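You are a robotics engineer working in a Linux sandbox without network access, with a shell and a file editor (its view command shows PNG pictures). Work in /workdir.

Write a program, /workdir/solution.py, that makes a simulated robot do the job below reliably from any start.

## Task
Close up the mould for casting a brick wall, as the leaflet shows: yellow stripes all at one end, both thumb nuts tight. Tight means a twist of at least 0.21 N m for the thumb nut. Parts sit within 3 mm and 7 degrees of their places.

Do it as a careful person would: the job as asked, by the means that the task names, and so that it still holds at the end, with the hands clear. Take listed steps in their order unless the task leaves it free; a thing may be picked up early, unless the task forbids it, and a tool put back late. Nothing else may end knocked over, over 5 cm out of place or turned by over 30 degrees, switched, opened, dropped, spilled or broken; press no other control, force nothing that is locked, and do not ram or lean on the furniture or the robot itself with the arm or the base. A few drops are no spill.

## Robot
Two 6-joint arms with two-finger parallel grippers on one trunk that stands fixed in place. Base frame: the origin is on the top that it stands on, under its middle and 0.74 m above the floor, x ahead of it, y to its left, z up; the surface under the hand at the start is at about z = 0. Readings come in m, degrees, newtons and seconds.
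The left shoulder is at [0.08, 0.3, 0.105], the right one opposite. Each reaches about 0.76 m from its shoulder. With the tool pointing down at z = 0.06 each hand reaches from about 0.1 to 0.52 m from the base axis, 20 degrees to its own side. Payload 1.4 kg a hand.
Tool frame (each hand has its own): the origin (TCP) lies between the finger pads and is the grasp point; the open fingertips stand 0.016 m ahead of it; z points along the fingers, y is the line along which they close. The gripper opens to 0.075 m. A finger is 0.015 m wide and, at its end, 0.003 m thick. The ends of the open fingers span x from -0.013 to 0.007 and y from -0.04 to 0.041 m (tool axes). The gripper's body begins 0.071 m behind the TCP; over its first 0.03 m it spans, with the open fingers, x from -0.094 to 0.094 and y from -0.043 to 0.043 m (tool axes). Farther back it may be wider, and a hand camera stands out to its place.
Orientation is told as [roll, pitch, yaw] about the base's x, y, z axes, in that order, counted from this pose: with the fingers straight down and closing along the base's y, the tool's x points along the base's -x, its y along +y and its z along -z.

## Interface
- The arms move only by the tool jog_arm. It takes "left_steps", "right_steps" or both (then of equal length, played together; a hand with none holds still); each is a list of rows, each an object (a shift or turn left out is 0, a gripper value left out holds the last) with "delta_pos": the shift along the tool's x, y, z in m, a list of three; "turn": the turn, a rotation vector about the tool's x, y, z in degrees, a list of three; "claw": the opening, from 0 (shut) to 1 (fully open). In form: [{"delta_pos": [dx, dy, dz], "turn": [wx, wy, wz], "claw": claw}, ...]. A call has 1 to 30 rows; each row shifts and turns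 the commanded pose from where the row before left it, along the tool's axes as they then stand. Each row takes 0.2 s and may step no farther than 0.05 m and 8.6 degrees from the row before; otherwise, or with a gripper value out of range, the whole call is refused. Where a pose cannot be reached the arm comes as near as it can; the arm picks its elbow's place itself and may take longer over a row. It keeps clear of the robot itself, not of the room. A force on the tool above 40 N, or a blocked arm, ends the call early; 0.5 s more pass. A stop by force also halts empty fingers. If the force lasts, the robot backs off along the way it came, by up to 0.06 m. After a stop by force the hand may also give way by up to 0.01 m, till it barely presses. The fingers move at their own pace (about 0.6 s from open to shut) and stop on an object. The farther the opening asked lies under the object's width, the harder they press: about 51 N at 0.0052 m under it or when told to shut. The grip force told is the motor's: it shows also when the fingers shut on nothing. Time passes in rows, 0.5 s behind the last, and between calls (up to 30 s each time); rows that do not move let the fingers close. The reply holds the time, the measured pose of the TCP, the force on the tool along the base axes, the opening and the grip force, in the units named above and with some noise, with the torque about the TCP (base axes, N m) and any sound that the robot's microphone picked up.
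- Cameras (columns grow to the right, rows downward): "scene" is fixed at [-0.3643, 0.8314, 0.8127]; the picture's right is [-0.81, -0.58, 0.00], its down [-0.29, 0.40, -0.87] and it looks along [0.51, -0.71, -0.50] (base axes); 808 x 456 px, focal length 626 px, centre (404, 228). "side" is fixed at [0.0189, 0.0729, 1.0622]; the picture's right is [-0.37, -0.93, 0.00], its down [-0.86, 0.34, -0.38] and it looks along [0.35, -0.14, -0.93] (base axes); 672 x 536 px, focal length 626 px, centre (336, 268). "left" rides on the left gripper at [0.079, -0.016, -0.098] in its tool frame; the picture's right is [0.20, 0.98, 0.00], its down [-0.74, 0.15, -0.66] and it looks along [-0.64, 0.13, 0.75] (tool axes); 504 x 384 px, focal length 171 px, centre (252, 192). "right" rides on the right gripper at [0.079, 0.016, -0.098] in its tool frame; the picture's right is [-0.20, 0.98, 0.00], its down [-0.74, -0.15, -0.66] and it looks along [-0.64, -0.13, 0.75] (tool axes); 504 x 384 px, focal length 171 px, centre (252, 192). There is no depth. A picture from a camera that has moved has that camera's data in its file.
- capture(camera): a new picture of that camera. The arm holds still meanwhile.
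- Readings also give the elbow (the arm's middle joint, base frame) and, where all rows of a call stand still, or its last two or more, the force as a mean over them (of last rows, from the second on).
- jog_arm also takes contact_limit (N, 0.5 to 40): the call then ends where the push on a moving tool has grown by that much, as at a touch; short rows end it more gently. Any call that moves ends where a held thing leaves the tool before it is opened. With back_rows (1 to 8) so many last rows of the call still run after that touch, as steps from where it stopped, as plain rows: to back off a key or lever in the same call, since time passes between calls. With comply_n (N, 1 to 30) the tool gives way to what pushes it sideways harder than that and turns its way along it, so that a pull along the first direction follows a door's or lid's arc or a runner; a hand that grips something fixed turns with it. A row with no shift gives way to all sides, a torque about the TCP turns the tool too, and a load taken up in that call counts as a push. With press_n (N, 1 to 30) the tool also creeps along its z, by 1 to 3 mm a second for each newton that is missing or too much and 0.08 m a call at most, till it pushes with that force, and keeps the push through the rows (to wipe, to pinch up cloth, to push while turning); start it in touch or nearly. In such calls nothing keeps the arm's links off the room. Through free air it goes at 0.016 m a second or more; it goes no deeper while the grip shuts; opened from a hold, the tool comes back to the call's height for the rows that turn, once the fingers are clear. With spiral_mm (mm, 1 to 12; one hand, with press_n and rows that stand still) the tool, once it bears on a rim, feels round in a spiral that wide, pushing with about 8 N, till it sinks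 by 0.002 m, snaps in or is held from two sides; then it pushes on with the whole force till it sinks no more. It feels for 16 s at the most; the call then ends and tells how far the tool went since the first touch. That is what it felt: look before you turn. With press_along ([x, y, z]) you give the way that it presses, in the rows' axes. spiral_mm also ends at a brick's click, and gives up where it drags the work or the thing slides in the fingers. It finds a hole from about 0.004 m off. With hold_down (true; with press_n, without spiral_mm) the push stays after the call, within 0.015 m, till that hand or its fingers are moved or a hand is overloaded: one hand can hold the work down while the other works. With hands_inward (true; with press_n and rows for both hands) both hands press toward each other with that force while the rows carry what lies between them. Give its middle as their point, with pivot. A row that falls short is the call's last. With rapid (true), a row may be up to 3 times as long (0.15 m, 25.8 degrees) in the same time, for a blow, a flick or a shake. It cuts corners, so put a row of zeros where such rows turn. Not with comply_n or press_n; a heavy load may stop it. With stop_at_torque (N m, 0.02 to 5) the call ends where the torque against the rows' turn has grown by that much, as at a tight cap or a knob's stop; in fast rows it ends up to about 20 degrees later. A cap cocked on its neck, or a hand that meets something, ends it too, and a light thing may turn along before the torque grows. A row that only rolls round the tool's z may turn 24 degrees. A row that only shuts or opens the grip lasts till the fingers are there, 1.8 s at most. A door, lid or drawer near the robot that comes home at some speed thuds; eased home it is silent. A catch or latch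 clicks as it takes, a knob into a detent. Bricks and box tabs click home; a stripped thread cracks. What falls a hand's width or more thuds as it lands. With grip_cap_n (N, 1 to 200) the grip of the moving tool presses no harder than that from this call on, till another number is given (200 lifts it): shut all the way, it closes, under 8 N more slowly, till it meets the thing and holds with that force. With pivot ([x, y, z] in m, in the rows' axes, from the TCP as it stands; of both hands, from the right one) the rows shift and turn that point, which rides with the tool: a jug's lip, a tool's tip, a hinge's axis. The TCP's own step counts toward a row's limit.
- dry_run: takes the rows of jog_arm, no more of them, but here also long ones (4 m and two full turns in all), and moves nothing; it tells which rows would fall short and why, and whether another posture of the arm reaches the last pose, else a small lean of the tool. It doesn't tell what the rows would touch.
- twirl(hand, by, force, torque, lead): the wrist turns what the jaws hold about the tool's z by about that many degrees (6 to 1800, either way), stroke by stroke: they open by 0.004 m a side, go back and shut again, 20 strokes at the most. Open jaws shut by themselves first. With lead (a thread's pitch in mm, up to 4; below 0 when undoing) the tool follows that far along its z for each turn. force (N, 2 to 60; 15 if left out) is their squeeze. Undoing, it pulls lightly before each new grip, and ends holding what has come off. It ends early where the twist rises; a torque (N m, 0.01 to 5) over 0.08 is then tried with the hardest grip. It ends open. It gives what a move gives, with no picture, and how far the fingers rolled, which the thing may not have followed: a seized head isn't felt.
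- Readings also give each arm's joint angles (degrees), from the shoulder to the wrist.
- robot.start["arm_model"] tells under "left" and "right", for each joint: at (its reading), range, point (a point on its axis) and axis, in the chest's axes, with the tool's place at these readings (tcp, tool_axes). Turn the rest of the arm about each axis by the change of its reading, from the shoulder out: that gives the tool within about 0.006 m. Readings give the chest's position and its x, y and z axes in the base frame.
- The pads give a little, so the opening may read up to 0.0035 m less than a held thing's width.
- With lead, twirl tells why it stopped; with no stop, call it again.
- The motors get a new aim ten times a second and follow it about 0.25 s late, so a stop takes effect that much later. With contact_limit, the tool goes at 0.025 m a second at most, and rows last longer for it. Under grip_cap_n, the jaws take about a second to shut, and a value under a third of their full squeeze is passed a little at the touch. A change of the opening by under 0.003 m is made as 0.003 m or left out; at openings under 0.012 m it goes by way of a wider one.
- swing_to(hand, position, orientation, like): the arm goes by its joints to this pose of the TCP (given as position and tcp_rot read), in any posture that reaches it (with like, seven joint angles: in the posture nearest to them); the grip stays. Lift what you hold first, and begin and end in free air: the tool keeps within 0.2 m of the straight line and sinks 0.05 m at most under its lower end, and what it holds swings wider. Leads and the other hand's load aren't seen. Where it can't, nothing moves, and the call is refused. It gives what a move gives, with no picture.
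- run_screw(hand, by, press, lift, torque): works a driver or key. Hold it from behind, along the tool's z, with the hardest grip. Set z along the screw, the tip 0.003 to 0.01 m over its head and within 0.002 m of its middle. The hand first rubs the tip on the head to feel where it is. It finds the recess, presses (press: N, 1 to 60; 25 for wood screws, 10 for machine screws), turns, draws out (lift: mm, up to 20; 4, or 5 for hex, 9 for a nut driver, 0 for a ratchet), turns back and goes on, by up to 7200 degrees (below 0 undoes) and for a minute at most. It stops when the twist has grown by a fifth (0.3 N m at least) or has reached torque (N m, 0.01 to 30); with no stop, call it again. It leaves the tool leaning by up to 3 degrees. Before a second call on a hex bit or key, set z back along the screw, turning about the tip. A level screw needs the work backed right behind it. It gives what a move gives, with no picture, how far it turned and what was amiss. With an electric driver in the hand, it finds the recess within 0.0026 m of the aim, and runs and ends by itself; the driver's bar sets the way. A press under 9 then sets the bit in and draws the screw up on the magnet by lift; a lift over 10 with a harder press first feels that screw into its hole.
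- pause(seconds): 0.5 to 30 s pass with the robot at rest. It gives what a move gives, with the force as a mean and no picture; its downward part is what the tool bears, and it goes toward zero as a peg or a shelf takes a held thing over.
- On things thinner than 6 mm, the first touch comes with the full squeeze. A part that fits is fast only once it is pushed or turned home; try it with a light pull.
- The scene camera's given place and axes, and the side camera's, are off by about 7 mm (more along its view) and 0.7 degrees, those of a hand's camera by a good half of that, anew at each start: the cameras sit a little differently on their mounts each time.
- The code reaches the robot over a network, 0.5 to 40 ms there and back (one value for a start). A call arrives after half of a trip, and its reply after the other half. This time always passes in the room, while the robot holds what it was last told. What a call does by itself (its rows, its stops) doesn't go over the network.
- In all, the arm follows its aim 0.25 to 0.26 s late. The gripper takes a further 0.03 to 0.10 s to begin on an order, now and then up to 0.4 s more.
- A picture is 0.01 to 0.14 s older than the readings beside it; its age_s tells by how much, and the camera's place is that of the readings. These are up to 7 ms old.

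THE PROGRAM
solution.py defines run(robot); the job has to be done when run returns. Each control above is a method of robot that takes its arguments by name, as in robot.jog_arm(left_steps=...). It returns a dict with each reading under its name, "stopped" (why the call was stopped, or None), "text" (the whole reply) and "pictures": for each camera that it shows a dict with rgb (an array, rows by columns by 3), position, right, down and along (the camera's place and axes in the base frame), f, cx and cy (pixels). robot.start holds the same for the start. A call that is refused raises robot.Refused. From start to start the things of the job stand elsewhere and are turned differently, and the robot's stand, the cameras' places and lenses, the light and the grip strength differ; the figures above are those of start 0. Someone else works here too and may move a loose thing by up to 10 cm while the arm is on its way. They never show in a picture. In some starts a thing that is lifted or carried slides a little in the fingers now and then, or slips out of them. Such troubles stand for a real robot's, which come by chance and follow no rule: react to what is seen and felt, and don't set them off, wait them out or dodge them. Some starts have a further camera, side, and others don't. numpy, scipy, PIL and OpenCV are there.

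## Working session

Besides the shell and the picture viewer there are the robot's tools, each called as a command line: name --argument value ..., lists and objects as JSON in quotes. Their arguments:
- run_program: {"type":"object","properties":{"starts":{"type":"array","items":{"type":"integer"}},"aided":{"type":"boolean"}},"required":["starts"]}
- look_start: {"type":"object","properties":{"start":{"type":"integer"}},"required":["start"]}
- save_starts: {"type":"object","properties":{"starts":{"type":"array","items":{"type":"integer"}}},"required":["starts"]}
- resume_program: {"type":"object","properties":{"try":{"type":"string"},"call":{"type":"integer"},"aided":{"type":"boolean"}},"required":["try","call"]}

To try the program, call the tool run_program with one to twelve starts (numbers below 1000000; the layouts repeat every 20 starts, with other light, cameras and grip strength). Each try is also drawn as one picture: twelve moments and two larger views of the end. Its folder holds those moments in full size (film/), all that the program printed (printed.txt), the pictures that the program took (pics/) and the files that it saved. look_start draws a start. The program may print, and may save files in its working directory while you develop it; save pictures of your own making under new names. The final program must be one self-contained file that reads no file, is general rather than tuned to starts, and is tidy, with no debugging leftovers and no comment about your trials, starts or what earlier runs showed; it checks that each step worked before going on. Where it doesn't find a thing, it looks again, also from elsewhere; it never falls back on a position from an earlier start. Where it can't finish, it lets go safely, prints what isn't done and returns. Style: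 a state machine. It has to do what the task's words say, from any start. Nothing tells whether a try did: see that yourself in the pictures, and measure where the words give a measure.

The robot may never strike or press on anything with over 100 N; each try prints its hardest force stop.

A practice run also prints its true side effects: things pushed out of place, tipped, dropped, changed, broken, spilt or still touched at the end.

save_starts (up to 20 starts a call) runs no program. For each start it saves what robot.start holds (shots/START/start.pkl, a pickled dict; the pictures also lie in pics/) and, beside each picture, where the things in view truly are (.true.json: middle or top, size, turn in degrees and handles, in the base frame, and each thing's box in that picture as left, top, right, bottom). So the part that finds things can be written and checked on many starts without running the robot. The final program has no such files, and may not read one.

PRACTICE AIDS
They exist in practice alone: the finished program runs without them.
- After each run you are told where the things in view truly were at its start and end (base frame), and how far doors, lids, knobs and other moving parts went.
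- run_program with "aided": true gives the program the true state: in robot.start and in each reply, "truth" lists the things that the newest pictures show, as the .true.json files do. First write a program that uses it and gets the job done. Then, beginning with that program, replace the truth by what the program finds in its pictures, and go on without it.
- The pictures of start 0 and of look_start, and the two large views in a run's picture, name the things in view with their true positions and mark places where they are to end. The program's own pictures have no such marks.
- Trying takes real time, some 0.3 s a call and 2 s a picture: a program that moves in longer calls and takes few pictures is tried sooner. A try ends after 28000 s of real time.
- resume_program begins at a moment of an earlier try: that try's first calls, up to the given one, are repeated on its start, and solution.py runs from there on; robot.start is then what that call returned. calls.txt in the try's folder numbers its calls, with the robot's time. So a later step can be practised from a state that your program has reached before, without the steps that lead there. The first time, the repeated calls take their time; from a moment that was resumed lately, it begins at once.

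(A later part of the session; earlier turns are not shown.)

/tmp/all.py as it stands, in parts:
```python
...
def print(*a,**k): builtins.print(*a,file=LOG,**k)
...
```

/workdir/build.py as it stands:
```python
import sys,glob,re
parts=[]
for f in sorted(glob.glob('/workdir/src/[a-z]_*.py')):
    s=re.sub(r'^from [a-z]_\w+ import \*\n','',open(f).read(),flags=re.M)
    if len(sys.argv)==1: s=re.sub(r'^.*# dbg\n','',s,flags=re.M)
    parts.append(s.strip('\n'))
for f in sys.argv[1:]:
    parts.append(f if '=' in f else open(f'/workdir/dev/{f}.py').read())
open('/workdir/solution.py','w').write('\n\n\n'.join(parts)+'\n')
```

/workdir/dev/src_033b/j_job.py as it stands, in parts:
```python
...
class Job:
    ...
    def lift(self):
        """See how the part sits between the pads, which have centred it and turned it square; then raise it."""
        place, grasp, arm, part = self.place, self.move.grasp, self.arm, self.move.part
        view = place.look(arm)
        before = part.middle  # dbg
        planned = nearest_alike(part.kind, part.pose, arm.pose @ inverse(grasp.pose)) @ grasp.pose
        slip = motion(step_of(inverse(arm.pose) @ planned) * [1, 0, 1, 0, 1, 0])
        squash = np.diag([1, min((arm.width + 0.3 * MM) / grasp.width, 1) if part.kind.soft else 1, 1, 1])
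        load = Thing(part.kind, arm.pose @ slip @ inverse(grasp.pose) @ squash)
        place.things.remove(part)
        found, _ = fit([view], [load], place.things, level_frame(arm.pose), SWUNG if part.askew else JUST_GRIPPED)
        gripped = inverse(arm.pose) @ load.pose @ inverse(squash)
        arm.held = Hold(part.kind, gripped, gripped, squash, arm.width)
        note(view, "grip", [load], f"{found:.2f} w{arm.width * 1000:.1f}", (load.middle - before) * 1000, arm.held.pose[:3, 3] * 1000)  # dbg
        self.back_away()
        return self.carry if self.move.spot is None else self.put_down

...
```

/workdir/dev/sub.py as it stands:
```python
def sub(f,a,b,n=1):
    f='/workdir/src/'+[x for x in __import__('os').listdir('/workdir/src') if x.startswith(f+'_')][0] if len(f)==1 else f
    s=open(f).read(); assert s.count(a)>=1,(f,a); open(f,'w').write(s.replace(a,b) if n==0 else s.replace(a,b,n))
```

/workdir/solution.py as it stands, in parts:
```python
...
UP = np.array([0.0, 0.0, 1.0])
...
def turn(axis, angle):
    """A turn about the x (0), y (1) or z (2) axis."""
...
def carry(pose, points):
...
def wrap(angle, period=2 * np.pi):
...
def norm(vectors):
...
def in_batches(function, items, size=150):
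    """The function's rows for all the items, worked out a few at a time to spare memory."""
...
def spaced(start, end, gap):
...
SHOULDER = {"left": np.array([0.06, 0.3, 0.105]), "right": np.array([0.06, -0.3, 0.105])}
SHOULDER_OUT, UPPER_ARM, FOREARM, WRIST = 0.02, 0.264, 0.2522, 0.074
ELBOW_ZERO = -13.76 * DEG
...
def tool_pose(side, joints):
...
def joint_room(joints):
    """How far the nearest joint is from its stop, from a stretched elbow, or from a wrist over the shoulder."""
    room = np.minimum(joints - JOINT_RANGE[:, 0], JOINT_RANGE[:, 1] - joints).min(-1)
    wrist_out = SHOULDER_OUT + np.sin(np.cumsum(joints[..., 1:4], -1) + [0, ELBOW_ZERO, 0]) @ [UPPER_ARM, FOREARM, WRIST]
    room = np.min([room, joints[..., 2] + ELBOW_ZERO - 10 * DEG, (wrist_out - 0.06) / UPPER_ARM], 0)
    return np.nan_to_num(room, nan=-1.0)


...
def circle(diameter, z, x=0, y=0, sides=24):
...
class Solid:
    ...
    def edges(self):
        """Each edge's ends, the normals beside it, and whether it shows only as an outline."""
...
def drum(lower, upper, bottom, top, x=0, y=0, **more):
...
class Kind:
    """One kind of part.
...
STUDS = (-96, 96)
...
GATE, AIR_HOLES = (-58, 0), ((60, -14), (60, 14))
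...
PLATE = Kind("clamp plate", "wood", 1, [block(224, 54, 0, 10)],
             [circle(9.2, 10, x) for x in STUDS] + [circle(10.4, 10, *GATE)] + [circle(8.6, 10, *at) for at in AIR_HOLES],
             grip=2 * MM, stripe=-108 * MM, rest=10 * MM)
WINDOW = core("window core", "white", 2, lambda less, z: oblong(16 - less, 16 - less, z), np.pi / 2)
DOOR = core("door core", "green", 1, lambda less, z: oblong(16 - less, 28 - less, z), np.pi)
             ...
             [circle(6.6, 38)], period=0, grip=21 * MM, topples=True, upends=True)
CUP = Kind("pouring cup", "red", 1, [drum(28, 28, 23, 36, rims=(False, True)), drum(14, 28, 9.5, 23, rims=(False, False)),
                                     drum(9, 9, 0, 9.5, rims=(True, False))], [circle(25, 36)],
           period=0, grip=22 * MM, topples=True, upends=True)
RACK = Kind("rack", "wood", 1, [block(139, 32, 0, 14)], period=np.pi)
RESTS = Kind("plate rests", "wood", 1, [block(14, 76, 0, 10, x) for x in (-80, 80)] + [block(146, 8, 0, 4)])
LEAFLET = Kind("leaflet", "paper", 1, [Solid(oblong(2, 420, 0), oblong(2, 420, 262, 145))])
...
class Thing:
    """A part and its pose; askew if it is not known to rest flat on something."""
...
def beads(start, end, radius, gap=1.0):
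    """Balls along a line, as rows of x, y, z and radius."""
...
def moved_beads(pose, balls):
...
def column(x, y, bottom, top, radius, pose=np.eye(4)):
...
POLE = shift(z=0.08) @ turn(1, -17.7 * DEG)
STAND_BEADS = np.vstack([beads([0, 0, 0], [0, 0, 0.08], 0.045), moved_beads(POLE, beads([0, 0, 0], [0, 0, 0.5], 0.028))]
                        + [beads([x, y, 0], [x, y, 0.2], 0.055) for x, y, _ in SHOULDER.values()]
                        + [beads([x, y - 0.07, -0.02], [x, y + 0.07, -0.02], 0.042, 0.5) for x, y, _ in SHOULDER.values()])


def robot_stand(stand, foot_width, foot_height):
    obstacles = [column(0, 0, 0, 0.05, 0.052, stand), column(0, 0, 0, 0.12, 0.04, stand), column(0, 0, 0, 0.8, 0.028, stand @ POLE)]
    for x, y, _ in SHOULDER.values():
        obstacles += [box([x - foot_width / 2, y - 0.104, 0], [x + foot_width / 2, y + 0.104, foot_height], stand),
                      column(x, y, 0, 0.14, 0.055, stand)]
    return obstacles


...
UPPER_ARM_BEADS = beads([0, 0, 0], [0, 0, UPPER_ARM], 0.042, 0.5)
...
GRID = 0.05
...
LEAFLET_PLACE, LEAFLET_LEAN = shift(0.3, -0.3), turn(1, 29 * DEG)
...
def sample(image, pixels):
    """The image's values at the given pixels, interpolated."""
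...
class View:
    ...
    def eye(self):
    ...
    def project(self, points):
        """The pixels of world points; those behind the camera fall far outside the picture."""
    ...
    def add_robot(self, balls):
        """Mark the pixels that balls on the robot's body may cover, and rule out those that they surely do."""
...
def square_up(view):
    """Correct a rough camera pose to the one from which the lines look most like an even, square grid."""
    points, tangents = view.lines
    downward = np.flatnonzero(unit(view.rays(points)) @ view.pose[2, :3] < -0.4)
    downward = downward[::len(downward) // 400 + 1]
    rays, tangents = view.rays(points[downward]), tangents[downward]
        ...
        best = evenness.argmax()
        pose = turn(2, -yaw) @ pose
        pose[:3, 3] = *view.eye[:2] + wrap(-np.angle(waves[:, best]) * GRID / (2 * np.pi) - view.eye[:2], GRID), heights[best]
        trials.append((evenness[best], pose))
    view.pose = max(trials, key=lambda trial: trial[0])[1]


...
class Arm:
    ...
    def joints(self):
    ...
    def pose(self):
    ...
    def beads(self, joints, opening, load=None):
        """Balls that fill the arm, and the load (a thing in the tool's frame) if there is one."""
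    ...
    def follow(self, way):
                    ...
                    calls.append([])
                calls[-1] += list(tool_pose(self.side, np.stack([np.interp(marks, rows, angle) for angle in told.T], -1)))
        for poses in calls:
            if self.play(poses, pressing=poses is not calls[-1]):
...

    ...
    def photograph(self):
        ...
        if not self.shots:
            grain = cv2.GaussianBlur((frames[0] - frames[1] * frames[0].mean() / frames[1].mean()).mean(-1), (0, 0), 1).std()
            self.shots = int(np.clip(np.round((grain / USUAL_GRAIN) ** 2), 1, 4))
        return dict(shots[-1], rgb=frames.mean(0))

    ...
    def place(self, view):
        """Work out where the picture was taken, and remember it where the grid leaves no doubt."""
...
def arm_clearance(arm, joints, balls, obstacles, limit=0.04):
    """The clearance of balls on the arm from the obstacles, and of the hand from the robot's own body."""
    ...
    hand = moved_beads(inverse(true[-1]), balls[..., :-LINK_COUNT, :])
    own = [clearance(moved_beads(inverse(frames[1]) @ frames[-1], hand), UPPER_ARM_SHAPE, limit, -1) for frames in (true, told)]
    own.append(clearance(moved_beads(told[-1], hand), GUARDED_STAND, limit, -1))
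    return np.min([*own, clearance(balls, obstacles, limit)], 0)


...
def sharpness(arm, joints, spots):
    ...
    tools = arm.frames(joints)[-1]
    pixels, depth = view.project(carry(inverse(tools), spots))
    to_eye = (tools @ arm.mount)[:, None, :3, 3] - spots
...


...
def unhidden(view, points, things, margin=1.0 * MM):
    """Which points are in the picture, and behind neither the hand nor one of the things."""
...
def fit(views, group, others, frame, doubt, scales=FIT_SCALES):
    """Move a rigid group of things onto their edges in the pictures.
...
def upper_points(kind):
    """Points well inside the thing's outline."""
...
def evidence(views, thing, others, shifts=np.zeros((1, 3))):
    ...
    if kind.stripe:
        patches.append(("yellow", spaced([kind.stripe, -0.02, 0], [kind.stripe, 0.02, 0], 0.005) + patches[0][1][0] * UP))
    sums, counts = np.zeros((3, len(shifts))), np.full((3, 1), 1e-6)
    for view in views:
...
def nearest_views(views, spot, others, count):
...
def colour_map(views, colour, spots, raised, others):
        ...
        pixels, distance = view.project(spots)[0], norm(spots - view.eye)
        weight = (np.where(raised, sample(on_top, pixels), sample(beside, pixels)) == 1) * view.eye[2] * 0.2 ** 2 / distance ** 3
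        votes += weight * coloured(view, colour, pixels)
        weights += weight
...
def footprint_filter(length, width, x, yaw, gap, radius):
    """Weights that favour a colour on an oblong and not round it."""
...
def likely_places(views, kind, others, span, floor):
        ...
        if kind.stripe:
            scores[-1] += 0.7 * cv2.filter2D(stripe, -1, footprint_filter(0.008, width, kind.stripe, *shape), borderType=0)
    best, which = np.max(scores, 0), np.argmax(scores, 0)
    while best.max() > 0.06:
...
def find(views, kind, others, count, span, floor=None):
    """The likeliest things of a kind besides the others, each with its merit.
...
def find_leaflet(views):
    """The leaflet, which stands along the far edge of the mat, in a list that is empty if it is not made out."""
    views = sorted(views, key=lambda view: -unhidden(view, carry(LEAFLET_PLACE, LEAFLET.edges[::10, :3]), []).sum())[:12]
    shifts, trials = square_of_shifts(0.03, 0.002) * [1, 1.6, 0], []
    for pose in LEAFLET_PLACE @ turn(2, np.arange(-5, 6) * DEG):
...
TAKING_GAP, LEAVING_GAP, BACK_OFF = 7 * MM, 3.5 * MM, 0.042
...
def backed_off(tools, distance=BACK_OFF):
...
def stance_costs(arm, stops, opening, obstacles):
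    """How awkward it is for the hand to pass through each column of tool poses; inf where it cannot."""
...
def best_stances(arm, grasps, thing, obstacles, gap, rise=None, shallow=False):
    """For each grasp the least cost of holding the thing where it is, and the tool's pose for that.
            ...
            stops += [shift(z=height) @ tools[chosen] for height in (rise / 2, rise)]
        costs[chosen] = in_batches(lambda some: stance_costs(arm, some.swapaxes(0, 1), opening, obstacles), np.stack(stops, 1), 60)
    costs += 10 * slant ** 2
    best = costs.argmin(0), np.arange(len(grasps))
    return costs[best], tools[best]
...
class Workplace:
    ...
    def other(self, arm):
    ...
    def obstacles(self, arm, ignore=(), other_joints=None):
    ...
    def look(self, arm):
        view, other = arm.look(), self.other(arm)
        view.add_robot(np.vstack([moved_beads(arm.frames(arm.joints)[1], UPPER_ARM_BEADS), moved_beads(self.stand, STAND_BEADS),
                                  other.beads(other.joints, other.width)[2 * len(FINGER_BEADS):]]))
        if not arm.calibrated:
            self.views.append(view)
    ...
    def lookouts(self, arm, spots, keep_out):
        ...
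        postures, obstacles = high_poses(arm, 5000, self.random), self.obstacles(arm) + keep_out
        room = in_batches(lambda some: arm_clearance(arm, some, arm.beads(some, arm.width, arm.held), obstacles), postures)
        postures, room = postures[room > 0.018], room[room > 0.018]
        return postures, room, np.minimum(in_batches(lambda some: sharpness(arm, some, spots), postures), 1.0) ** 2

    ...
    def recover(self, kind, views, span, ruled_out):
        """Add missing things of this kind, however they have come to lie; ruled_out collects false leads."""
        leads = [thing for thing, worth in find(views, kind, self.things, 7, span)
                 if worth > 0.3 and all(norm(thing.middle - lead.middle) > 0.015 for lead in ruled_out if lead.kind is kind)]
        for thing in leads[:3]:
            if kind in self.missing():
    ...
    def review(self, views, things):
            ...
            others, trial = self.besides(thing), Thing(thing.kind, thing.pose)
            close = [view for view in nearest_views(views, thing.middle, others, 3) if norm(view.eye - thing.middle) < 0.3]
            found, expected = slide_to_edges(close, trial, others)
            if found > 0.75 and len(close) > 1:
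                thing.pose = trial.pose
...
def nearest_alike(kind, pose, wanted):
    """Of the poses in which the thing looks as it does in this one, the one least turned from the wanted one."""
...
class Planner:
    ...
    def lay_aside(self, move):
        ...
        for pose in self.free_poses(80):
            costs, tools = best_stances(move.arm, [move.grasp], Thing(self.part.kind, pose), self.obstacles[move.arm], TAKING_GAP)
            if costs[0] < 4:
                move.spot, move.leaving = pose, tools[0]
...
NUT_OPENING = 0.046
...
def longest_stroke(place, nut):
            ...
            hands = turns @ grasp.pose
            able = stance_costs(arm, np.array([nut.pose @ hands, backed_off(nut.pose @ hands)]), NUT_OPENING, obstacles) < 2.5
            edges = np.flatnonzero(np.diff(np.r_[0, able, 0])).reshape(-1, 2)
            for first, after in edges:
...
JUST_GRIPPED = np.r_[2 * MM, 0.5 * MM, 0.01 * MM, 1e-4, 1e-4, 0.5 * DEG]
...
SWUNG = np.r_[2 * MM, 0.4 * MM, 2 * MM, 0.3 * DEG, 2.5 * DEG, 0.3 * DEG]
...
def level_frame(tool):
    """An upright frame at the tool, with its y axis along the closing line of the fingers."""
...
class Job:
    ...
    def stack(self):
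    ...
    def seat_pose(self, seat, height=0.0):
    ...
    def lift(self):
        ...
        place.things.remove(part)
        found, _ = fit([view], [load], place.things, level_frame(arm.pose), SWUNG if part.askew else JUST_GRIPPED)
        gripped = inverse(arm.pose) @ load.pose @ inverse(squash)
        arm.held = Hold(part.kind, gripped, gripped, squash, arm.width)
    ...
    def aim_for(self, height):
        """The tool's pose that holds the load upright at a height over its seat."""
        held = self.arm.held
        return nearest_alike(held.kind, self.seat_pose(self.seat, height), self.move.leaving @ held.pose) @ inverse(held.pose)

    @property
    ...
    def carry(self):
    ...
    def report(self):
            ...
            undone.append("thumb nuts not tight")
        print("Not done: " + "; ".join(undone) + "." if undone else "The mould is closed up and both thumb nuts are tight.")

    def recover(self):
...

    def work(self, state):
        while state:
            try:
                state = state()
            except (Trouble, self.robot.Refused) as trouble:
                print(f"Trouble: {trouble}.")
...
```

```bash
cd /workdir; cat > /tmp/e.py <<'E'
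exec(open('/workdir/dev/sub.py').read())
sub('a','''    wrist_out = SHOULDER_OUT + np.sin(np.cumsum(joints[..., 1:4], -1) + [0, ELBOW_ZERO, 0]) @ [UPPER_ARM, FOREARM, WRIST]
''','''    pitches = np.cumsum(joints[..., 1:4], -1) + [0, ELBOW_ZERO, 0]
    wrist_out = SHOULDER_OUT + np.sin(pitches) @ [UPPER_ARM, FOREARM, WRIST]
''')
sub('b','''             [circle(9.2, 10, x) for x in STUDS] + [circle(10.4, 10, *GATE)] + [circle(8.6, 10, *at) for at in AIR_HOLES],
''','''             [circle(9.2, 10, x) for x in STUDS] + [circle(10.4, 10, *GATE)]
             + [circle(8.6, 10, *at) for at in AIR_HOLES],
''')
sub('b','''CUP = Kind("pouring cup", "red", 1, [drum(28, 28, 23, 36, rims=(False, True)), drum(14, 28, 9.5, 23, rims=(False, False)),
                                     drum(9, 9, 0, 9.5, rims=(True, False))], [circle(25, 36)],
''','''CUP = Kind("pouring cup", "red", 1,
           [drum(28, 28, 23, 36, rims=(False, True)), drum(14, 28, 9.5, 23, rims=(False, False)),
            drum(9, 9, 0, 9.5, rims=(True, False))], [circle(25, 36)],
''')
sub('b','''STAND_BEADS = np.vstack([beads([0, 0, 0], [0, 0, 0.08], 0.045), moved_beads(POLE, beads([0, 0, 0], [0, 0, 0.5], 0.028))]
                        + [beads([x, y, 0], [x, y, 0.2], 0.055) for x, y, _ in SHOULDER.values()]
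                        + [beads([x, y - 0.07, -0.02], [x, y + 0.07, -0.02], 0.042, 0.5) for x, y, _ in SHOULDER.values()])
''','''STAND_BEADS = np.vstack(
    [beads([0, 0, 0], [0, 0, 0.08], 0.045), moved_beads(POLE, beads([0, 0, 0], [0, 0, 0.5], 0.028))]
    + [beads([x, y, 0], [x, y, 0.2], 0.055) for x, y, _ in SHOULDER.values()]
    + [beads([x, y - 0.07, -0.02], [x, y + 0.07, -0.02], 0.042, 0.5) for x, y, _ in SHOULDER.values()])
''')
sub('b','''column(0, 0, 0, 0.12, 0.04, stand), column(0, 0, 0, 0.8, 0.028, stand @ POLE)]''','''column(0, 0, 0, 0.12, 0.04, stand),
                 column(0, 0, 0, 0.8, 0.028, stand @ POLE)]''')
sub('c','''        pose = turn(2, -yaw) @ pose
        pose[:3, 3] = *view.eye[:2] + wrap(-np.angle(waves[:, best]) * GRID / (2 * np.pi) - view.eye[:2], GRID), heights[best]
''','''        pose, in_square = turn(2, -yaw) @ pose, -np.angle(waves[:, best]) * GRID / (2 * np.pi)
        pose[:3, 3] = *view.eye[:2] + wrap(in_square - view.eye[:2], GRID), heights[best]
''')
sub('d','''                calls[-1] += list(tool_pose(self.side, np.stack([np.interp(marks, rows, angle) for angle in told.T], -1)))
''','''                stops = np.stack([np.interp(marks, rows, angle) for angle in told.T], -1)
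                calls[-1] += list(tool_pose(self.side, stops))
''')
sub('d','''            grain = cv2.GaussianBlur((frames[0] - frames[1] * frames[0].mean() / frames[1].mean()).mean(-1), (0, 0), 1).std()
''','''            difference = frames[0] - frames[1] * frames[0].mean() / frames[1].mean()
            grain = cv2.GaussianBlur(difference.mean(-1), (0, 0), 1).std()
''')
sub('e','''UPPER_ARM_SHAPE, limit, -1) for frames in (true, told)]''','''UPPER_ARM_SHAPE, limit, -1)
           for frames in (true, told)]''')
sub('e','''    pixels, depth = view.project(carry(inverse(tools), spots))''','''    pixels, _ = view.project(carry(inverse(tools), spots))''')
sub('f','''        patches.append(("yellow", spaced([kind.stripe, -0.02, 0], [kind.stripe, 0.02, 0], 0.005) + patches[0][1][0] * UP))
''','''        top = kind.solids[0].high[0, 2]
        patches.append(("yellow", spaced([kind.stripe, -0.02, top], [kind.stripe, 0.02, top], 0.005)))
''')
sub('f','''        weight = (np.where(raised, sample(on_top, pixels), sample(beside, pixels)) == 1) * view.eye[2] * 0.2 ** 2 / distance ** 3
''','''        shown = np.where(raised, sample(on_top, pixels), sample(beside, pixels)) == 1
        weight = shown * view.eye[2] * 0.2 ** 2 / distance ** 3
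''')
sub('f','''            scores[-1] += 0.7 * cv2.filter2D(stripe, -1, footprint_filter(0.008, width, kind.stripe, *shape), borderType=0)
''','''            band = footprint_filter(0.008, width, kind.stripe, *shape)
            scores[-1] += 0.7 * cv2.filter2D(stripe, -1, band, borderType=0)
''')
sub('f','''    views = sorted(views, key=lambda view: -unhidden(view, carry(LEAFLET_PLACE, LEAFLET.edges[::10, :3]), []).sum())[:12]
''','''    outline = carry(LEAFLET_PLACE, LEAFLET.edges[::10, :3])
    views = sorted(views, key=lambda view: -unhidden(view, outline, []).sum())[:12]
''')
sub('g','''        costs[chosen] = in_batches(lambda some: stance_costs(arm, some.swapaxes(0, 1), opening, obstacles), np.stack(stops, 1), 60)
''','''        costs[chosen] = in_batches(lambda some: stance_costs(arm, some.swapaxes(0, 1), opening, obstacles),
                                   np.stack(stops, 1), 60)
''')
sub('h','''        view.add_robot(np.vstack([moved_beads(arm.frames(arm.joints)[1], UPPER_ARM_BEADS), moved_beads(self.stand, STAND_BEADS),
''','''        view.add_robot(np.vstack([moved_beads(arm.frames(arm.joints)[1], UPPER_ARM_BEADS),
                                  moved_beads(self.stand, STAND_BEADS),
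''')
sub('h','''        room = in_batches(lambda some: arm_clearance(arm, some, arm.beads(some, arm.width, arm.held), obstacles), postures)
''','''        room = in_batches(lambda some: arm_clearance(arm, some, arm.beads(some, arm.width, arm.held), obstacles),
                          postures)
''')
sub('h','''        leads = [thing for thing, worth in find(views, kind, self.things, 7, span)
                 if worth > 0.3 and all(norm(thing.middle - lead.middle) > 0.015 for lead in ruled_out if lead.kind is kind)]
''','''        tried = [lead.middle for lead in ruled_out if lead.kind is kind]
        leads = [thing for thing, worth in find(views, kind, self.things, 7, span)
                 if worth > 0.3 and all(norm(thing.middle - spot) > 0.015 for spot in tried)]
''')
sub('h','''            close = [view for view in nearest_views(views, thing.middle, others, 3) if norm(view.eye - thing.middle) < 0.3]
''','''            close = [view for view in nearest_views(views, thing.middle, others, 3)
                     if norm(view.eye - thing.middle) < 0.3]
''')
sub('i','''            costs, tools = best_stances(move.arm, [move.grasp], Thing(self.part.kind, pose), self.obstacles[move.arm], TAKING_GAP)
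''','''            there = Thing(self.part.kind, pose)
            costs, tools = best_stances(move.arm, [move.grasp], there, self.obstacles[move.arm], TAKING_GAP)
''')
sub('i','''            able = stance_costs(arm, np.array([nut.pose @ hands, backed_off(nut.pose @ hands)]), NUT_OPENING, obstacles) < 2.5
''','''            stops = np.array([nut.pose @ hands, backed_off(nut.pose @ hands)])
            able = stance_costs(arm, stops, NUT_OPENING, obstacles) < 2.5
''')
sub('j','''        held = self.arm.held
        return nearest_alike(held.kind, self.seat_pose(self.seat, height), self.move.leaving @ held.pose) @ inverse(held.pose)
''','''        held, pose = self.arm.held, self.seat_pose(self.seat, height)
        return nearest_alike(held.kind, pose, self.move.leaving @ held.pose) @ inverse(held.pose)
''')
sub('j','''        print("Not done: " + "; ".join(undone) + "." if undone else "The mould is closed up and both thumb nuts are tight.")
''','''        print(f"Not done: {'; '.join(undone)}." if undone else "The mould is closed up and both thumb nuts are tight.")
''')
sub('j','''        found, _ = fit([view], [load], place.things, level_frame(arm.pose), SWUNG if part.askew else JUST_GRIPPED)
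''','''        fit([view], [load], place.things, level_frame(arm.pose), SWUNG if part.askew else JUST_GRIPPED)
''')
sub('j','''f"{found:.2f} w{arm.width * 1000:.1f}"''','''f"w{arm.width * 1000:.1f}"''')
sub('j','''            except (Trouble, self.robot.Refused) as trouble:''','''            except (Trouble, self.robot.Refused, ValueError) as trouble:''')
sub('j','''    def work(self, state):
''','''    def work(self, state):
        """Run the states. A refused call, or a fit or reach with no solution, is a trouble like any other."""
''')
E
python3 /tmp/e.py; python3 build.py; awk 'length>120{print FILENAME": "FNR": "$0}' solution.py; python3 -c "
import solution as s
for k in s.KINDS:
    if k.stripe: print(k.name, s.upper_points(k)[0][2], k.solids[0].high[0,2])
"; grep -n '#' solution.py | grep -v '# ---' | cut -c1-150; sed -n '/^def unhidden/,/^def seen_edges/p' solution.py
```

```text
base 0.012 0.012
lower mould half 0.018000000000000002 0.018000000000000002
upper mould half 0.016 0.016
clamp plate 0.01 0.01
27:# Rigid motions. All helpers take single poses or stacks of them.
117:# Arm kinematics. Joint angles are signed as on the right arm.
179:# Shapes of the parts. Sizes are given in mm from the middle of a part's foot;
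180:# the yellow stripe lies at the -x end.
349:# Shapes of the robot and of the room, for keeping clear of them.
352:# Slices through a finger: z, back edge, front edge and thickness in the tool's frame.
446:# The pole between the arms leans back from its foot.
463:# What the robot itself keeps its hands out of, going by its own readings.
469:# The world's origin is the near left crossing of the grid on the brown work mat.
485:# Pictures, and where they were taken from, as told by the grid on the mat.
713:# One arm: moving it, and learning from its pictures where it truly is.
724:# What is learnt about an arm, and how large each error is likely to be.
953:# Finding free ways and places to look from.
1077:# Finding the parts: colour says roughly where, edges say exactly.
1080:# Ranges of redness, blueness, lightness and lightness over the surroundings.
1408:# Choosing how to hold a part, so that it can be both taken and put down.
1508:# The workplace: both arms, what is known to lie where, and looking round.
1511:# Close to the shoulder, where nothing stands in the way: heading, lean, roll and side lean in degrees.
1745:# The steps of the leaflet, and planning one pick and place.
1926:# The job as a state machine: each state does one thing and returns the next.
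1929:# How far a thing may have shifted and turned unseen.
2033:    # Deciding what to do.
2074:    # Finding out where things are.
2138:    # Taking a part.
2190:    # Bringing it to its seat.
2325:    # Turning the thumb nuts.
2425:    # Ending, and going on after a trouble.
def unhidden(view, points, things, margin=1.0 * MM):
    """Which points are in the picture, and behind neither the hand nor one of the things."""
    mask = sample(view.free, np.round(view.project(points)[0]))
    seen = mask > 0
    screens = [(thing.pose, thing.kind.screens, margin) for thing in things
               if (norm(thing.middle - points) < thing.kind.radius + 0.15).any()]
    if (mask == 2).any():
        screens.append((view.pose @ view.hand[0], view.hand[1], 1.2 * MM))
    for pose, solids, grown in screens:
        local = carry(inverse(pose), np.vstack([view.eye, points]))
        for solid in solids:
            seen &= ~solid.hides(local[0], local[1:], grown)
    return seen


def edges_facing(view, thing):
    """Points on the thing's edges that face the camera, and the edges' normals in the picture."""
    edges, eye = thing.kind.edges, carry(inverse(thing.pose), [view.eye])[0]
    one, other = (((eye - edges[:, :3]) * edges[:, k:k + 3]).sum(1) > 0 for k in (6, 9))
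    edges = edges[np.where(edges[:, 12] > 0, one != other, one | other)]
    for solid in thing.kind.screens:
        edges = edges[~solid.hides(eye, edges[:, :3], -0.3 * MM)]
    points = carry(thing.pose, edges[:, :3])
    along = view.project(points + edges[:, 3:6] @ thing.pose[:3, :3].T * MM)[0] - view.project(points)[0]
    return points, unit(along) @ [[0, 1], [-1, 0]], norm(along)


def seen_edges(view, thing, others):
```

run_program --starts '[179,202,203,205,206,207,209,211]'

```text
start 179: the program ran to its end; ended at 1268 s after 949 calls; force stops 0; side effects: none; picture: runs/035_start179/film.png
truly, at the start (base frame, m): mould clamp base middle [0.333, -0.302, 0.04], turned 94.0 degrees; lower mould half middle [0.307, -0.037, 0.009], turned -164.0 degrees; window core middle [0.486, -0.167, 0.013], turned -7.0 degrees; door core middle [0.24, -0.204, 0.013], turned -132.0 degrees; window core middle [0.459, -0.466, 0.013], turned 109.0 degrees; round vent core middle [0.213, -0.333, 0.013], turned -14.0 degrees; upper mould half middle [0.577, -0.027, 0.008], turned 163.0 degrees; plywood clamp plate middle [0.43, -0.325, 0.015], turned -90.0 degrees; pressure collar middle [0.194, -0.452, 0.005], turned 73.0 degrees; pressure collar middle [0.166, -0.237, 0.005], turned -134.0 degrees; pouring cup middle [0.124, -0.442, 0.018], turned -123.0 degrees; air riser middle [0.491, -0.413, 0.019], turned -69.0 degrees; air riser middle [0.482, -0.321, 0.019], turned -87.0 degrees; thumb nut middle [0.501, -0.527, 0.008], turned 165.0 degrees; thumb nut middle [0.324, -0.639, 0.008], turned -175.0 degrees; water butt middle [0.475, 0.266, 0.015], turned -90.0 degrees
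truly, at the end (base frame, m): mould clamp base middle [0.331, -0.302, 0.04], turned 95.0 degrees; lower mould half middle [0.331, -0.301, 0.018], turned 95.0 degrees; window core middle [0.326, -0.282, 0.026], turned 5.0 degrees; door core middle [0.335, -0.309, 0.026], turned 95.0 degrees; round vent core middle [0.322, -0.259, 0.026], turned 29.0 degrees; upper mould half middle [0.332, -0.301, 0.035], turned 95.0 degrees; plywood clamp plate middle [0.331, -0.302, 0.048], turned 95.0 degrees; pressure collar middle [0.324, -0.206, 0.058], turned 151.0 degrees; pressure collar middle [0.339, -0.398, 0.058], turned -138.0 degrees; pouring cup middle [0.336, -0.36, 0.061], turned -118.0 degrees; air riser middle [0.312, -0.244, 0.062], turned -5.0 degrees; air riser middle [0.34, -0.241, 0.062], turned -35.0 degrees; thumb nut middle [0.323, -0.206, 0.07], turned 156.0 degrees; thumb nut middle [0.339, -0.397, 0.07], turned -134.0 degrees; goods shed base middle [0.346, 0.35, 0.01], turned -90.0 degrees; grooved timber post middle [0.26, 0.173, 0.041], turned -90.0 degrees
Trouble: the thumb nut slipped out of the right hand.
Trouble: the thumb nut may not sit in its place.
The mould is closed up and both thumb nuts are tight.

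start 202: the program ran to its end; ended at 961 s after 750 calls; force stops 0; side effects: none; picture: runs/035_start202/film.png
truly, at the start (base frame, m): mould clamp base middle [0.231, -0.497, 0.04], turned 180.0 degrees; lower mould half middle [0.302, -0.369, 0.009], turned -179.0 degrees; window core middle [0.312, -0.312, 0.013], turned 130.0 degrees; door core middle [0.264, -0.291, 0.013], turned 134.0 degrees; window core middle [0.344, -0.111, 0.013], turned -40.0 degrees; round vent core middle [0.426, -0.258, 0.013], turned 43.0 degrees; upper mould half middle [0.438, -0.155, 0.008], turned -77.0 degrees; plywood clamp plate middle [0.43, -0.425, 0.015], turned -90.0 degrees; pressure collar middle [0.501, -0.388, 0.005], turned 127.0 degrees; pressure collar middle [0.51, -0.586, 0.005], turned -90.0 degrees; pouring cup middle [0.453, -0.682, 0.018], turned -33.0 degrees; air riser middle [0.1, -0.586, 0.019], turned -176.0 degrees; air riser middle [0.065, -0.556, 0.019], turned -179.0 degrees; thumb nut middle [0.287, -0.673, 0.008], turned -55.0 degrees; thumb nut middle [0.377, -0.703, 0.008], turned 78.0 degrees; brick chimney middle [0.475, 0.272, 0.021], turned -90.0 degrees
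truly, at the end (base frame, m): mould clamp base middle [0.231, -0.497, 0.04], turned 180.0 degrees; lower mould half middle [0.231, -0.497, 0.018], turned 180.0 degrees; window core middle [0.267, -0.502, 0.026], turned -1.0 degrees; door core middle [0.239, -0.495, 0.026], turned 179.0 degrees; window core middle [0.211, -0.501, 0.026], turned -1.0 degrees; round vent core middle [0.188, -0.503, 0.026], turned -25.0 degrees; upper mould half middle [0.23, -0.498, 0.035], turned 179.0 degrees; plywood clamp plate middle [0.231, -0.498, 0.048], turned 180.0 degrees; pressure collar middle [0.326, -0.498, 0.058], turned 165.0 degrees; pressure collar middle [0.135, -0.496, 0.058], turned -176.0 degrees; pouring cup middle [0.29, -0.498, 0.061], turned -34.0 degrees; air riser middle [0.171, -0.512, 0.062], turned -165.0 degrees; air riser middle [0.171, -0.483, 0.062], turned -71.0 degrees; thumb nut middle [0.327, -0.498, 0.07], turned -127.0 degrees; thumb nut middle [0.135, -0.496, 0.07], turned -75.0 degrees; goods shed base middle [0.346, 0.25, 0.01], turned -90.0 degrees
Trouble: the collar is not where it was.
The mould is closed up and both thumb nuts are tight.

start 203: the program ran to its end; ended at 1001 s after 774 calls; force stops 0; side effects: none; picture: runs/035_start203/film.png
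truly, at the start (base frame, m): mould clamp base middle [0.25, -0.323, 0.04], turned -89.0 degrees; lower mould half middle [0.136, -0.14, 0.009], turned 169.0 degrees; window core middle [0.174, -0.35, 0.013], turned -56.0 degrees; door core middle [0.319, -0.285, 0.013], turned 174.0 degrees; window core middle [0.382, -0.199, 0.013], turned 99.0 degrees; round vent core middle [0.449, -0.41, 0.013], turned 112.0 degrees; upper mould half middle [0.338, -0.089, 0.008], turned -135.0 degrees; plywood clamp plate middle [0.38, -0.375, 0.015], turned -90.0 degrees; pressure collar middle [0.443, -0.233, 0.005], turned 173.0 degrees; pressure collar middle [0.126, -0.452, 0.005], turned 169.0 degrees; pouring cup middle [0.445, -0.616, 0.018], turned 148.0 degrees; air riser middle [0.176, -0.532, 0.019], turned 163.0 degrees; air riser middle [0.393, -0.695, 0.019], turned 111.0 degrees; thumb nut middle [0.301, -0.519, 0.008], turned -51.0 degrees; thumb nut middle [0.253, -0.599, 0.008], turned 71.0 degrees; brick chimney middle [0.425, 0.322, 0.021], turned -90.0 degrees
truly, at the end (base frame, m): mould clamp base middle [0.25, -0.323, 0.04], turned -89.0 degrees; lower mould half middle [0.249, -0.323, 0.018], turned -89.0 degrees; window core middle [0.252, -0.287, 0.026], turned -89.0 degrees; door core middle [0.246, -0.315, 0.026], turned 92.0 degrees; window core middle [0.254, -0.343, 0.026], turned -179.0 degrees; round vent core middle [0.256, -0.366, 0.026], turned -169.0 degrees; upper mould half middle [0.249, -0.322, 0.035], turned -88.0 degrees; plywood clamp plate middle [0.249, -0.323, 0.048], turned -89.0 degrees; pressure collar middle [0.251, -0.419, 0.058], turned 70.0 degrees; pressure collar middle [0.247, -0.228, 0.058], turned -82.0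 degrees; pouring cup middle [0.248, -0.265, 0.061], turned -121.0 degrees; air riser middle [0.236, -0.383, 0.062], turned 176.0 degrees; air riser middle [0.264, -0.382, 0.062], turned -154.0 degrees; thumb nut middle [0.247, -0.227, 0.07], turned 1.0 degrees; thumb nut middle [0.252, -0.419, 0.07], turned -33.0 degrees; goods shed base middle [0.296, 0.3, 0.01], turned -90.0 degrees
The mould is closed up and both thumb nuts are tight.

start 205: the program ran to its end; ended at 1087 s after 681 calls; force stops 0; side effects: none; picture: runs/035_start205/film.png
truly, at the start (base frame, m): mould clamp base middle [0.256, -0.323, 0.04], turned 86.0 degrees; lower mould half middle [0.193, -0.143, 0.009], turned 8.0 degrees; window core middle [0.401, -0.18, 0.013], turned -97.0 degrees; door core middle [0.314, -0.157, 0.013], turned -170.0 degrees; window core middle [0.161, -0.263, 0.013], turned 101.0 degrees; round vent core middle [0.35, 0.001, 0.013], turned 57.0 degrees; upper mould half middle [0.449, -0.063, 0.008], turned -86.0 degrees; plywood clamp plate middle [0.43, -0.325, 0.015], turned -90.0 degrees; pressure collar middle [0.473, -0.565, 0.005], turned 60.0 degrees; pouring cup middle [0.125, -0.543, 0.018], turned 109.0 degrees; air riser middle [0.364, -0.286, 0.019], turned 104.0 degrees; air riser middle [0.07, -0.538, 0.019], turned 32.0 degrees; thumb nut middle [0.235, -0.49, 0.008], turned 53.0 degrees; thumb nut middle [0.336, -0.515, 0.008], turned 64.0 degrees; water butt middle [0.475, 0.266, 0.015], turned -90.0 degrees; goods shed base middle [0.346, 0.35, 0.01], turned -90.0 degrees
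truly, at the end (base frame, m): mould clamp base middle [0.255, -0.324, 0.04], turned 86.0 degrees; lower mould half middle [0.255, -0.323, 0.018], turned 86.0 degrees; window core middle [0.252, -0.303, 0.026], turned 176.0 degrees; door core middle [0.257, -0.331, 0.027], turned 86.0 degrees; window core middle [0.248, -0.359, 0.027], turned -4.0 degrees; upper mould half middle [0.254, -0.323, 0.035], turned 86.0 degrees; plywood clamp plate middle [0.254, -0.324, 0.048], turned 86.0 degrees; pressure collar middle [0.261, -0.228, 0.058], turned 92.0 degrees; pressure collar middle [0.248, -0.419, 0.058], turned 122.0 degrees; pouring cup middle [0.25, -0.381, 0.061], turned 64.0 degrees; air riser middle [0.245, -0.263, 0.062], turned 85.0 degrees; air riser middle [0.273, -0.265, 0.062], turned 112.0 degrees; thumb nut middle [0.248, -0.419, 0.07], turned 77.0 degrees; thumb nut middle [0.262, -0.228, 0.07], turned 6.0 degrees; goods shed base middle [0.346, 0.35, 0.01], turned -90.0 degrees; grooved timber post middle [0.26, 0.173, 0.041], turned -90.0 degrees
Trouble: the window core is not where it was.
Trouble: the thumb nut did not go in.
The mould is closed up and both thumb nuts are tight.

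start 206: the program ran to its end; ended at 917 s after 729 calls; force stops 0; side effects: none; picture: runs/035_start206/film.png
truly, at the start (base frame, m): mould clamp base middle [0.293, -0.234, 0.04], turned -89.0 degrees; lower mould half middle [0.142, -0.079, 0.009], turned -74.0 degrees; window core middle [0.283, 0.003, 0.013], turned 30.0 degrees; door core middle [0.37, -0.138, 0.013], turned -11.0 degrees; window core middle [0.173, 0.033, 0.013], turned -41.0 degrees; round vent core middle [0.225, -0.223, 0.013], turned -146.0 degrees; upper mould half middle [0.435, 0.014, 0.008], turned -98.0 degrees; plywood clamp plate middle [0.43, -0.225, 0.015], turned -90.0 degrees; pressure collar middle [0.132, -0.381, 0.005], turned -165.0 degrees; pressure collar middle [0.195, -0.38, 0.005], turned -16.0 degrees; pouring cup middle [0.359, -0.44, 0.018], turned -17.0 degrees; air riser middle [0.219, -0.18, 0.019], turned -175.0 degrees; air riser middle [0.346, -0.485, 0.019], turned -70.0 degrees; thumb nut middle [0.293, -0.393, 0.008], turned -113.0 degrees; thumb nut middle [0.303, -0.466, 0.008], turned -24.0 degrees; slate roof middle [0.43, 0.235, 0.026], turned -90.0 degrees
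truly, at the end (base frame, m): mould clamp base middle [0.293, -0.234, 0.04], turned -89.0 degrees; lower mould half middle [0.293, -0.234, 0.018], turned -89.0 degrees; window core middle [0.298, -0.254, 0.026], turned 91.0 degrees; door core middle [0.291, -0.226, 0.026], turned 91.0 degrees; window core middle [0.297, -0.198, 0.026], turned -89.0 degrees; round vent core middle [0.3, -0.277, 0.026], turned 143.0 degrees; upper mould half middle [0.294, -0.234, 0.035], turned -89.0 degrees; plywood clamp plate middle [0.294, -0.235, 0.048], turned -89.0 degrees; pressure collar middle [0.292, -0.139, 0.058], turned 116.0 degrees; pressure collar middle [0.295, -0.329, 0.058], turned 43.0 degrees; pouring cup middle [0.294, -0.176, 0.061], turned 99.0 degrees; air riser middle [0.281, -0.295, 0.062], turned 174.0 degrees; air riser middle [0.309, -0.295, 0.062], turned -25.0 degrees; thumb nut middle [0.292, -0.138, 0.07], turned -61.0 degrees; thumb nut middle [0.295, -0.33, 0.07], turned -106.0 degrees; grooved timber post middle [0.26, 0.273, 0.041], turned -90.0 degrees
The mould is closed up and both thumb nuts are tight.

start 207: the program ran to its end; ended at 1226 s after 911 calls; force stops 0; side effects: none; picture: runs/035_start207/film.png
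truly, at the start (base frame, m): mould clamp base middle [0.221, -0.185, 0.04], turned 92.0 degrees; lower mould half middle [0.128, 0.08, 0.009], turned 94.0 degrees; window core middle [0.286, 0.003, 0.013], turned 47.0 degrees; door core middle [0.269, 0.132, 0.013], turned -145.0 degrees; window core middle [0.1, -0.153, 0.013], turned -130.0 degrees; round vent core middle [0.146, -0.12, 0.013], turned 55.0 degrees; upper mould half middle [0.346, 0.154, 0.008], turned 80.0 degrees; plywood clamp plate middle [0.38, -0.125, 0.015], turned -90.0 degrees; pressure collar middle [0.442, -0.279, 0.005], turned -114.0 degrees; pressure collar middle [0.319, -0.371, 0.005], turned 148.0 degrees; pouring cup middle [0.3, -0.05, 0.018], turned -20.0 degrees; air riser middle [0.499, -0.388, 0.019], turned 96.0 degrees; air riser middle [0.323, -0.246, 0.019], turned -94.0 degrees; thumb nut middle [0.214, -0.341, 0.008], turned 66.0 degrees; thumb nut middle [0.283, -0.42, 0.008], turned 77.0 degrees; slate roof middle [0.38, 0.335, 0.026], turned -90.0 degrees
truly, at the end (base frame, m): mould clamp base middle [0.221, -0.186, 0.04], turned 92.0 degrees; lower mould half middle [0.221, -0.186, 0.018], turned 92.0 degrees; window core middle [0.218, -0.222, 0.026], turned -89.0 degrees; door core middle [0.224, -0.194, 0.026], turned -89.0 degrees; window core middle [0.217, -0.166, 0.026], turned -89.0 degrees; round vent core middle [0.214, -0.143, 0.026], turned -30.0 degrees; upper mould half middle [0.221, -0.186, 0.035], turned 91.0 degrees; plywood clamp plate middle [0.22, -0.185, 0.048], turned 92.0 degrees; pressure collar middle [0.218, -0.09, 0.058], turned -117.0 degrees; pressure collar middle [0.224, -0.281, 0.058], turned 153.0 degrees; pouring cup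 middle [0.222, -0.244, 0.061], turned 15.0 degrees; air riser middle [0.205, -0.126, 0.062], turned 132.0 degrees; air riser middle [0.233, -0.125, 0.062], turned -76.0 degrees; thumb nut middle [0.224, -0.282, 0.07], turned 151.0 degrees; thumb nut middle [0.218, -0.09, 0.07], turned -89.0 degrees; grooved timber post middle [0.26, 0.325, 0.041], turned -90.0 degrees
Trouble: the right arm was stopped on its way: stopped in row 10 (right hand): the arm was blocked (forearm on something outside); the commanded pose is now the measured one.
The mould is closed up and both thumb nuts are tight.

start 209: the program ran to its end; ended at 972 s after 725 calls; force stops 1, the hardest at 53 N; side effects: none; picture: runs/035_start209/film.png
truly, at the start (base frame, m): mould clamp base middle [0.24, -0.11, 0.04], turned -159.0 degrees; lower mould half middle [0.173, 0.079, 0.009], turned -13.0 degrees; window core middle [0.452, -0.032, 0.013], turned -114.0 degrees; door core middle [0.349, 0.064, 0.013], turned 42.0 degrees; window core middle [0.299, 0.018, 0.013], turned -160.0 degrees; round vent core middle [0.331, -0.25, 0.013], turned -125.0 degrees; upper mould half middle [0.425, 0.084, 0.008], turned -96.0 degrees; plywood clamp plate middle [0.431, -0.175, 0.015], turned -90.0 degrees; pressure collar middle [0.205, -0.254, 0.005], turned -126.0 degrees; pressure collar middle [0.479, -0.318, 0.005], turned 72.0 degrees; pouring cup middle [0.462, -0.452, 0.011], turned 105.0 degrees; air riser middle [0.168, -0.306, 0.019], turned -134.0 degrees; air riser middle [0.368, -0.468, 0.019], turned 70.0 degrees; thumb nut middle [0.504, -0.415, 0.008], turned 124.0 degrees; thumb nut middle [0.363, -0.4, 0.008], turned 103.0 degrees; slate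 roof middle [0.431, 0.285, 0.026], turned -90.0 degrees
truly, at the end (base frame, m): mould clamp base middle [0.239, -0.112, 0.04], turned -161.0 degrees; lower mould half middle [0.239, -0.113, 0.018], turned -161.0 degrees; window core middle [0.221, -0.123, 0.026], turned -161.0 degrees; door core middle [0.245, -0.107, 0.026], turned 19.0 degrees; round vent core middle [0.2, -0.132, 0.027], turned -35.0 degrees; upper mould half middle [0.239, -0.112, 0.035], turned -161.0 degrees; plywood clamp plate middle [0.239, -0.112, 0.048], turned -161.0 degrees; pressure collar middle [0.33, -0.081, 0.058], turned -115.0 degrees; pressure collar middle [0.149, -0.144, 0.058], turned 128.0 degrees; pouring cup middle [0.294, -0.092, 0.061], turned 167.0 degrees; air riser middle [0.178, -0.118, 0.063], turned -115.0 degrees; air riser middle [0.187, -0.144, 0.063], turned -8.0 degrees; thumb nut middle [0.148, -0.144, 0.07], turned 161.0 degrees; thumb nut middle [0.329, -0.081, 0.07], turned 59.0 degrees; grooved timber post middle [0.261, 0.323, 0.041], turned -90.0 degrees; grooved timber post middle [0.261, 0.275, 0.041], turned -90.0 degrees
Trouble: the pouring cup may not sit in its place.
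The mould is closed up and both thumb nuts are tight.

start 211: the program ran to its end; ended at 1062 s after 639 calls; force stops 0; side effects: none; picture: runs/035_start211/film.png
truly, at the start (base frame, m): mould clamp base middle [0.219, -0.069, 0.04], turned 178.0 degrees; lower mould half middle [0.279, 0.124, 0.009], turned -90.0 degrees; window core middle [0.452, 0.016, 0.013], turned -30.0 degrees; door core middle [0.314, 0.014, 0.013], turned -146.0 degrees; window core middle [0.495, -0.108, 0.013], turned 20.0 degrees; round vent core middle [0.221, 0.011, 0.013], turned 22.0 degrees; upper mould half middle [0.427, 0.159, 0.008], turned 166.0 degrees; plywood clamp plate middle [0.43, -0.125, 0.015], turned -90.0 degrees; pressure collar middle [0.228, -0.147, 0.005], turned 163.0 degrees; pressure collar middle [0.277, -0.308, 0.005], turned 74.0 degrees; pouring cup middle [0.344, -0.208, 0.018], turned -115.0 degrees; air riser middle [0.48, -0.298, 0.019], turned -86.0 degrees; air riser middle [0.296, -0.403, 0.019], turned -104.0 degrees; thumb nut middle [0.243, -0.21, 0.008], turned 126.0 degrees; thumb nut middle [0.177, -0.344, 0.008], turned 154.0 degrees; slate roof middle [0.43, 0.335, 0.026], turned -90.0 degrees
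truly, at the end (base frame, m): mould clamp base middle [0.218, -0.069, 0.04], turned 178.0 degrees; lower mould half middle [0.218, -0.069, 0.018], turned 178.0 degrees; window core middle [0.198, -0.072, 0.026], turned -2.0 degrees; door core middle [0.226, -0.066, 0.026], turned 178.0 degrees; window core middle [0.254, -0.074, 0.026], turned 88.0 degrees; round vent core middle [0.174, -0.074, 0.026], turned 49.0 degrees; upper mould half middle [0.217, -0.069, 0.035], turned 178.0 degrees; plywood clamp plate middle [0.218, -0.07, 0.048], turned 178.0 degrees; pressure collar middle [0.122, -0.067, 0.058], turned -82.0 degrees; pressure collar middle [0.313, -0.072, 0.058], turned 99.0 degrees; pouring cup middle [0.276, -0.072, 0.061], turned -126.0 degrees; air riser middle [0.158, -0.082, 0.062], turned -15.0 degrees; air riser middle [0.158, -0.054, 0.062], turned -65.0 degrees; thumb nut middle [0.122, -0.066, 0.07], turned 100.0 degrees; thumb nut middle [0.314, -0.072, 0.07], turned -179.0 degrees; grooved timber post middle [0.26, 0.325, 0.041], turned -90.0 degrees
The mould is closed up and both thumb nuts are tight.
```

```bash
cd /workdir; grep -n -v -E 'capture$|jog_arm$' runs/035_start207/calls.txt | head; grep -n -v -E 'capture$|jog_arm$' runs/035_start209/calls.txt | head -20; ls runs/035_start207 runs/035_start207/film; ls runs/035_start207/pics | head -5; ls runs/035_start207/pics | wc -l
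```

```text
runs/035_start207:
calls.txt
film
film.png
pics
printed.txt
solution.py

runs/035_start207/film:
00_0s.png
01_41s.png
02_86s.png
03_129s.png
04_216s.png
05_305s.png
06_422s.png
07_583s.png
08_802s.png
09_940s.png
10_1102s.png
11_1226s.png
000_left.json
000_left.png
000_right.json
000_right.png
000_scene.json
848
```

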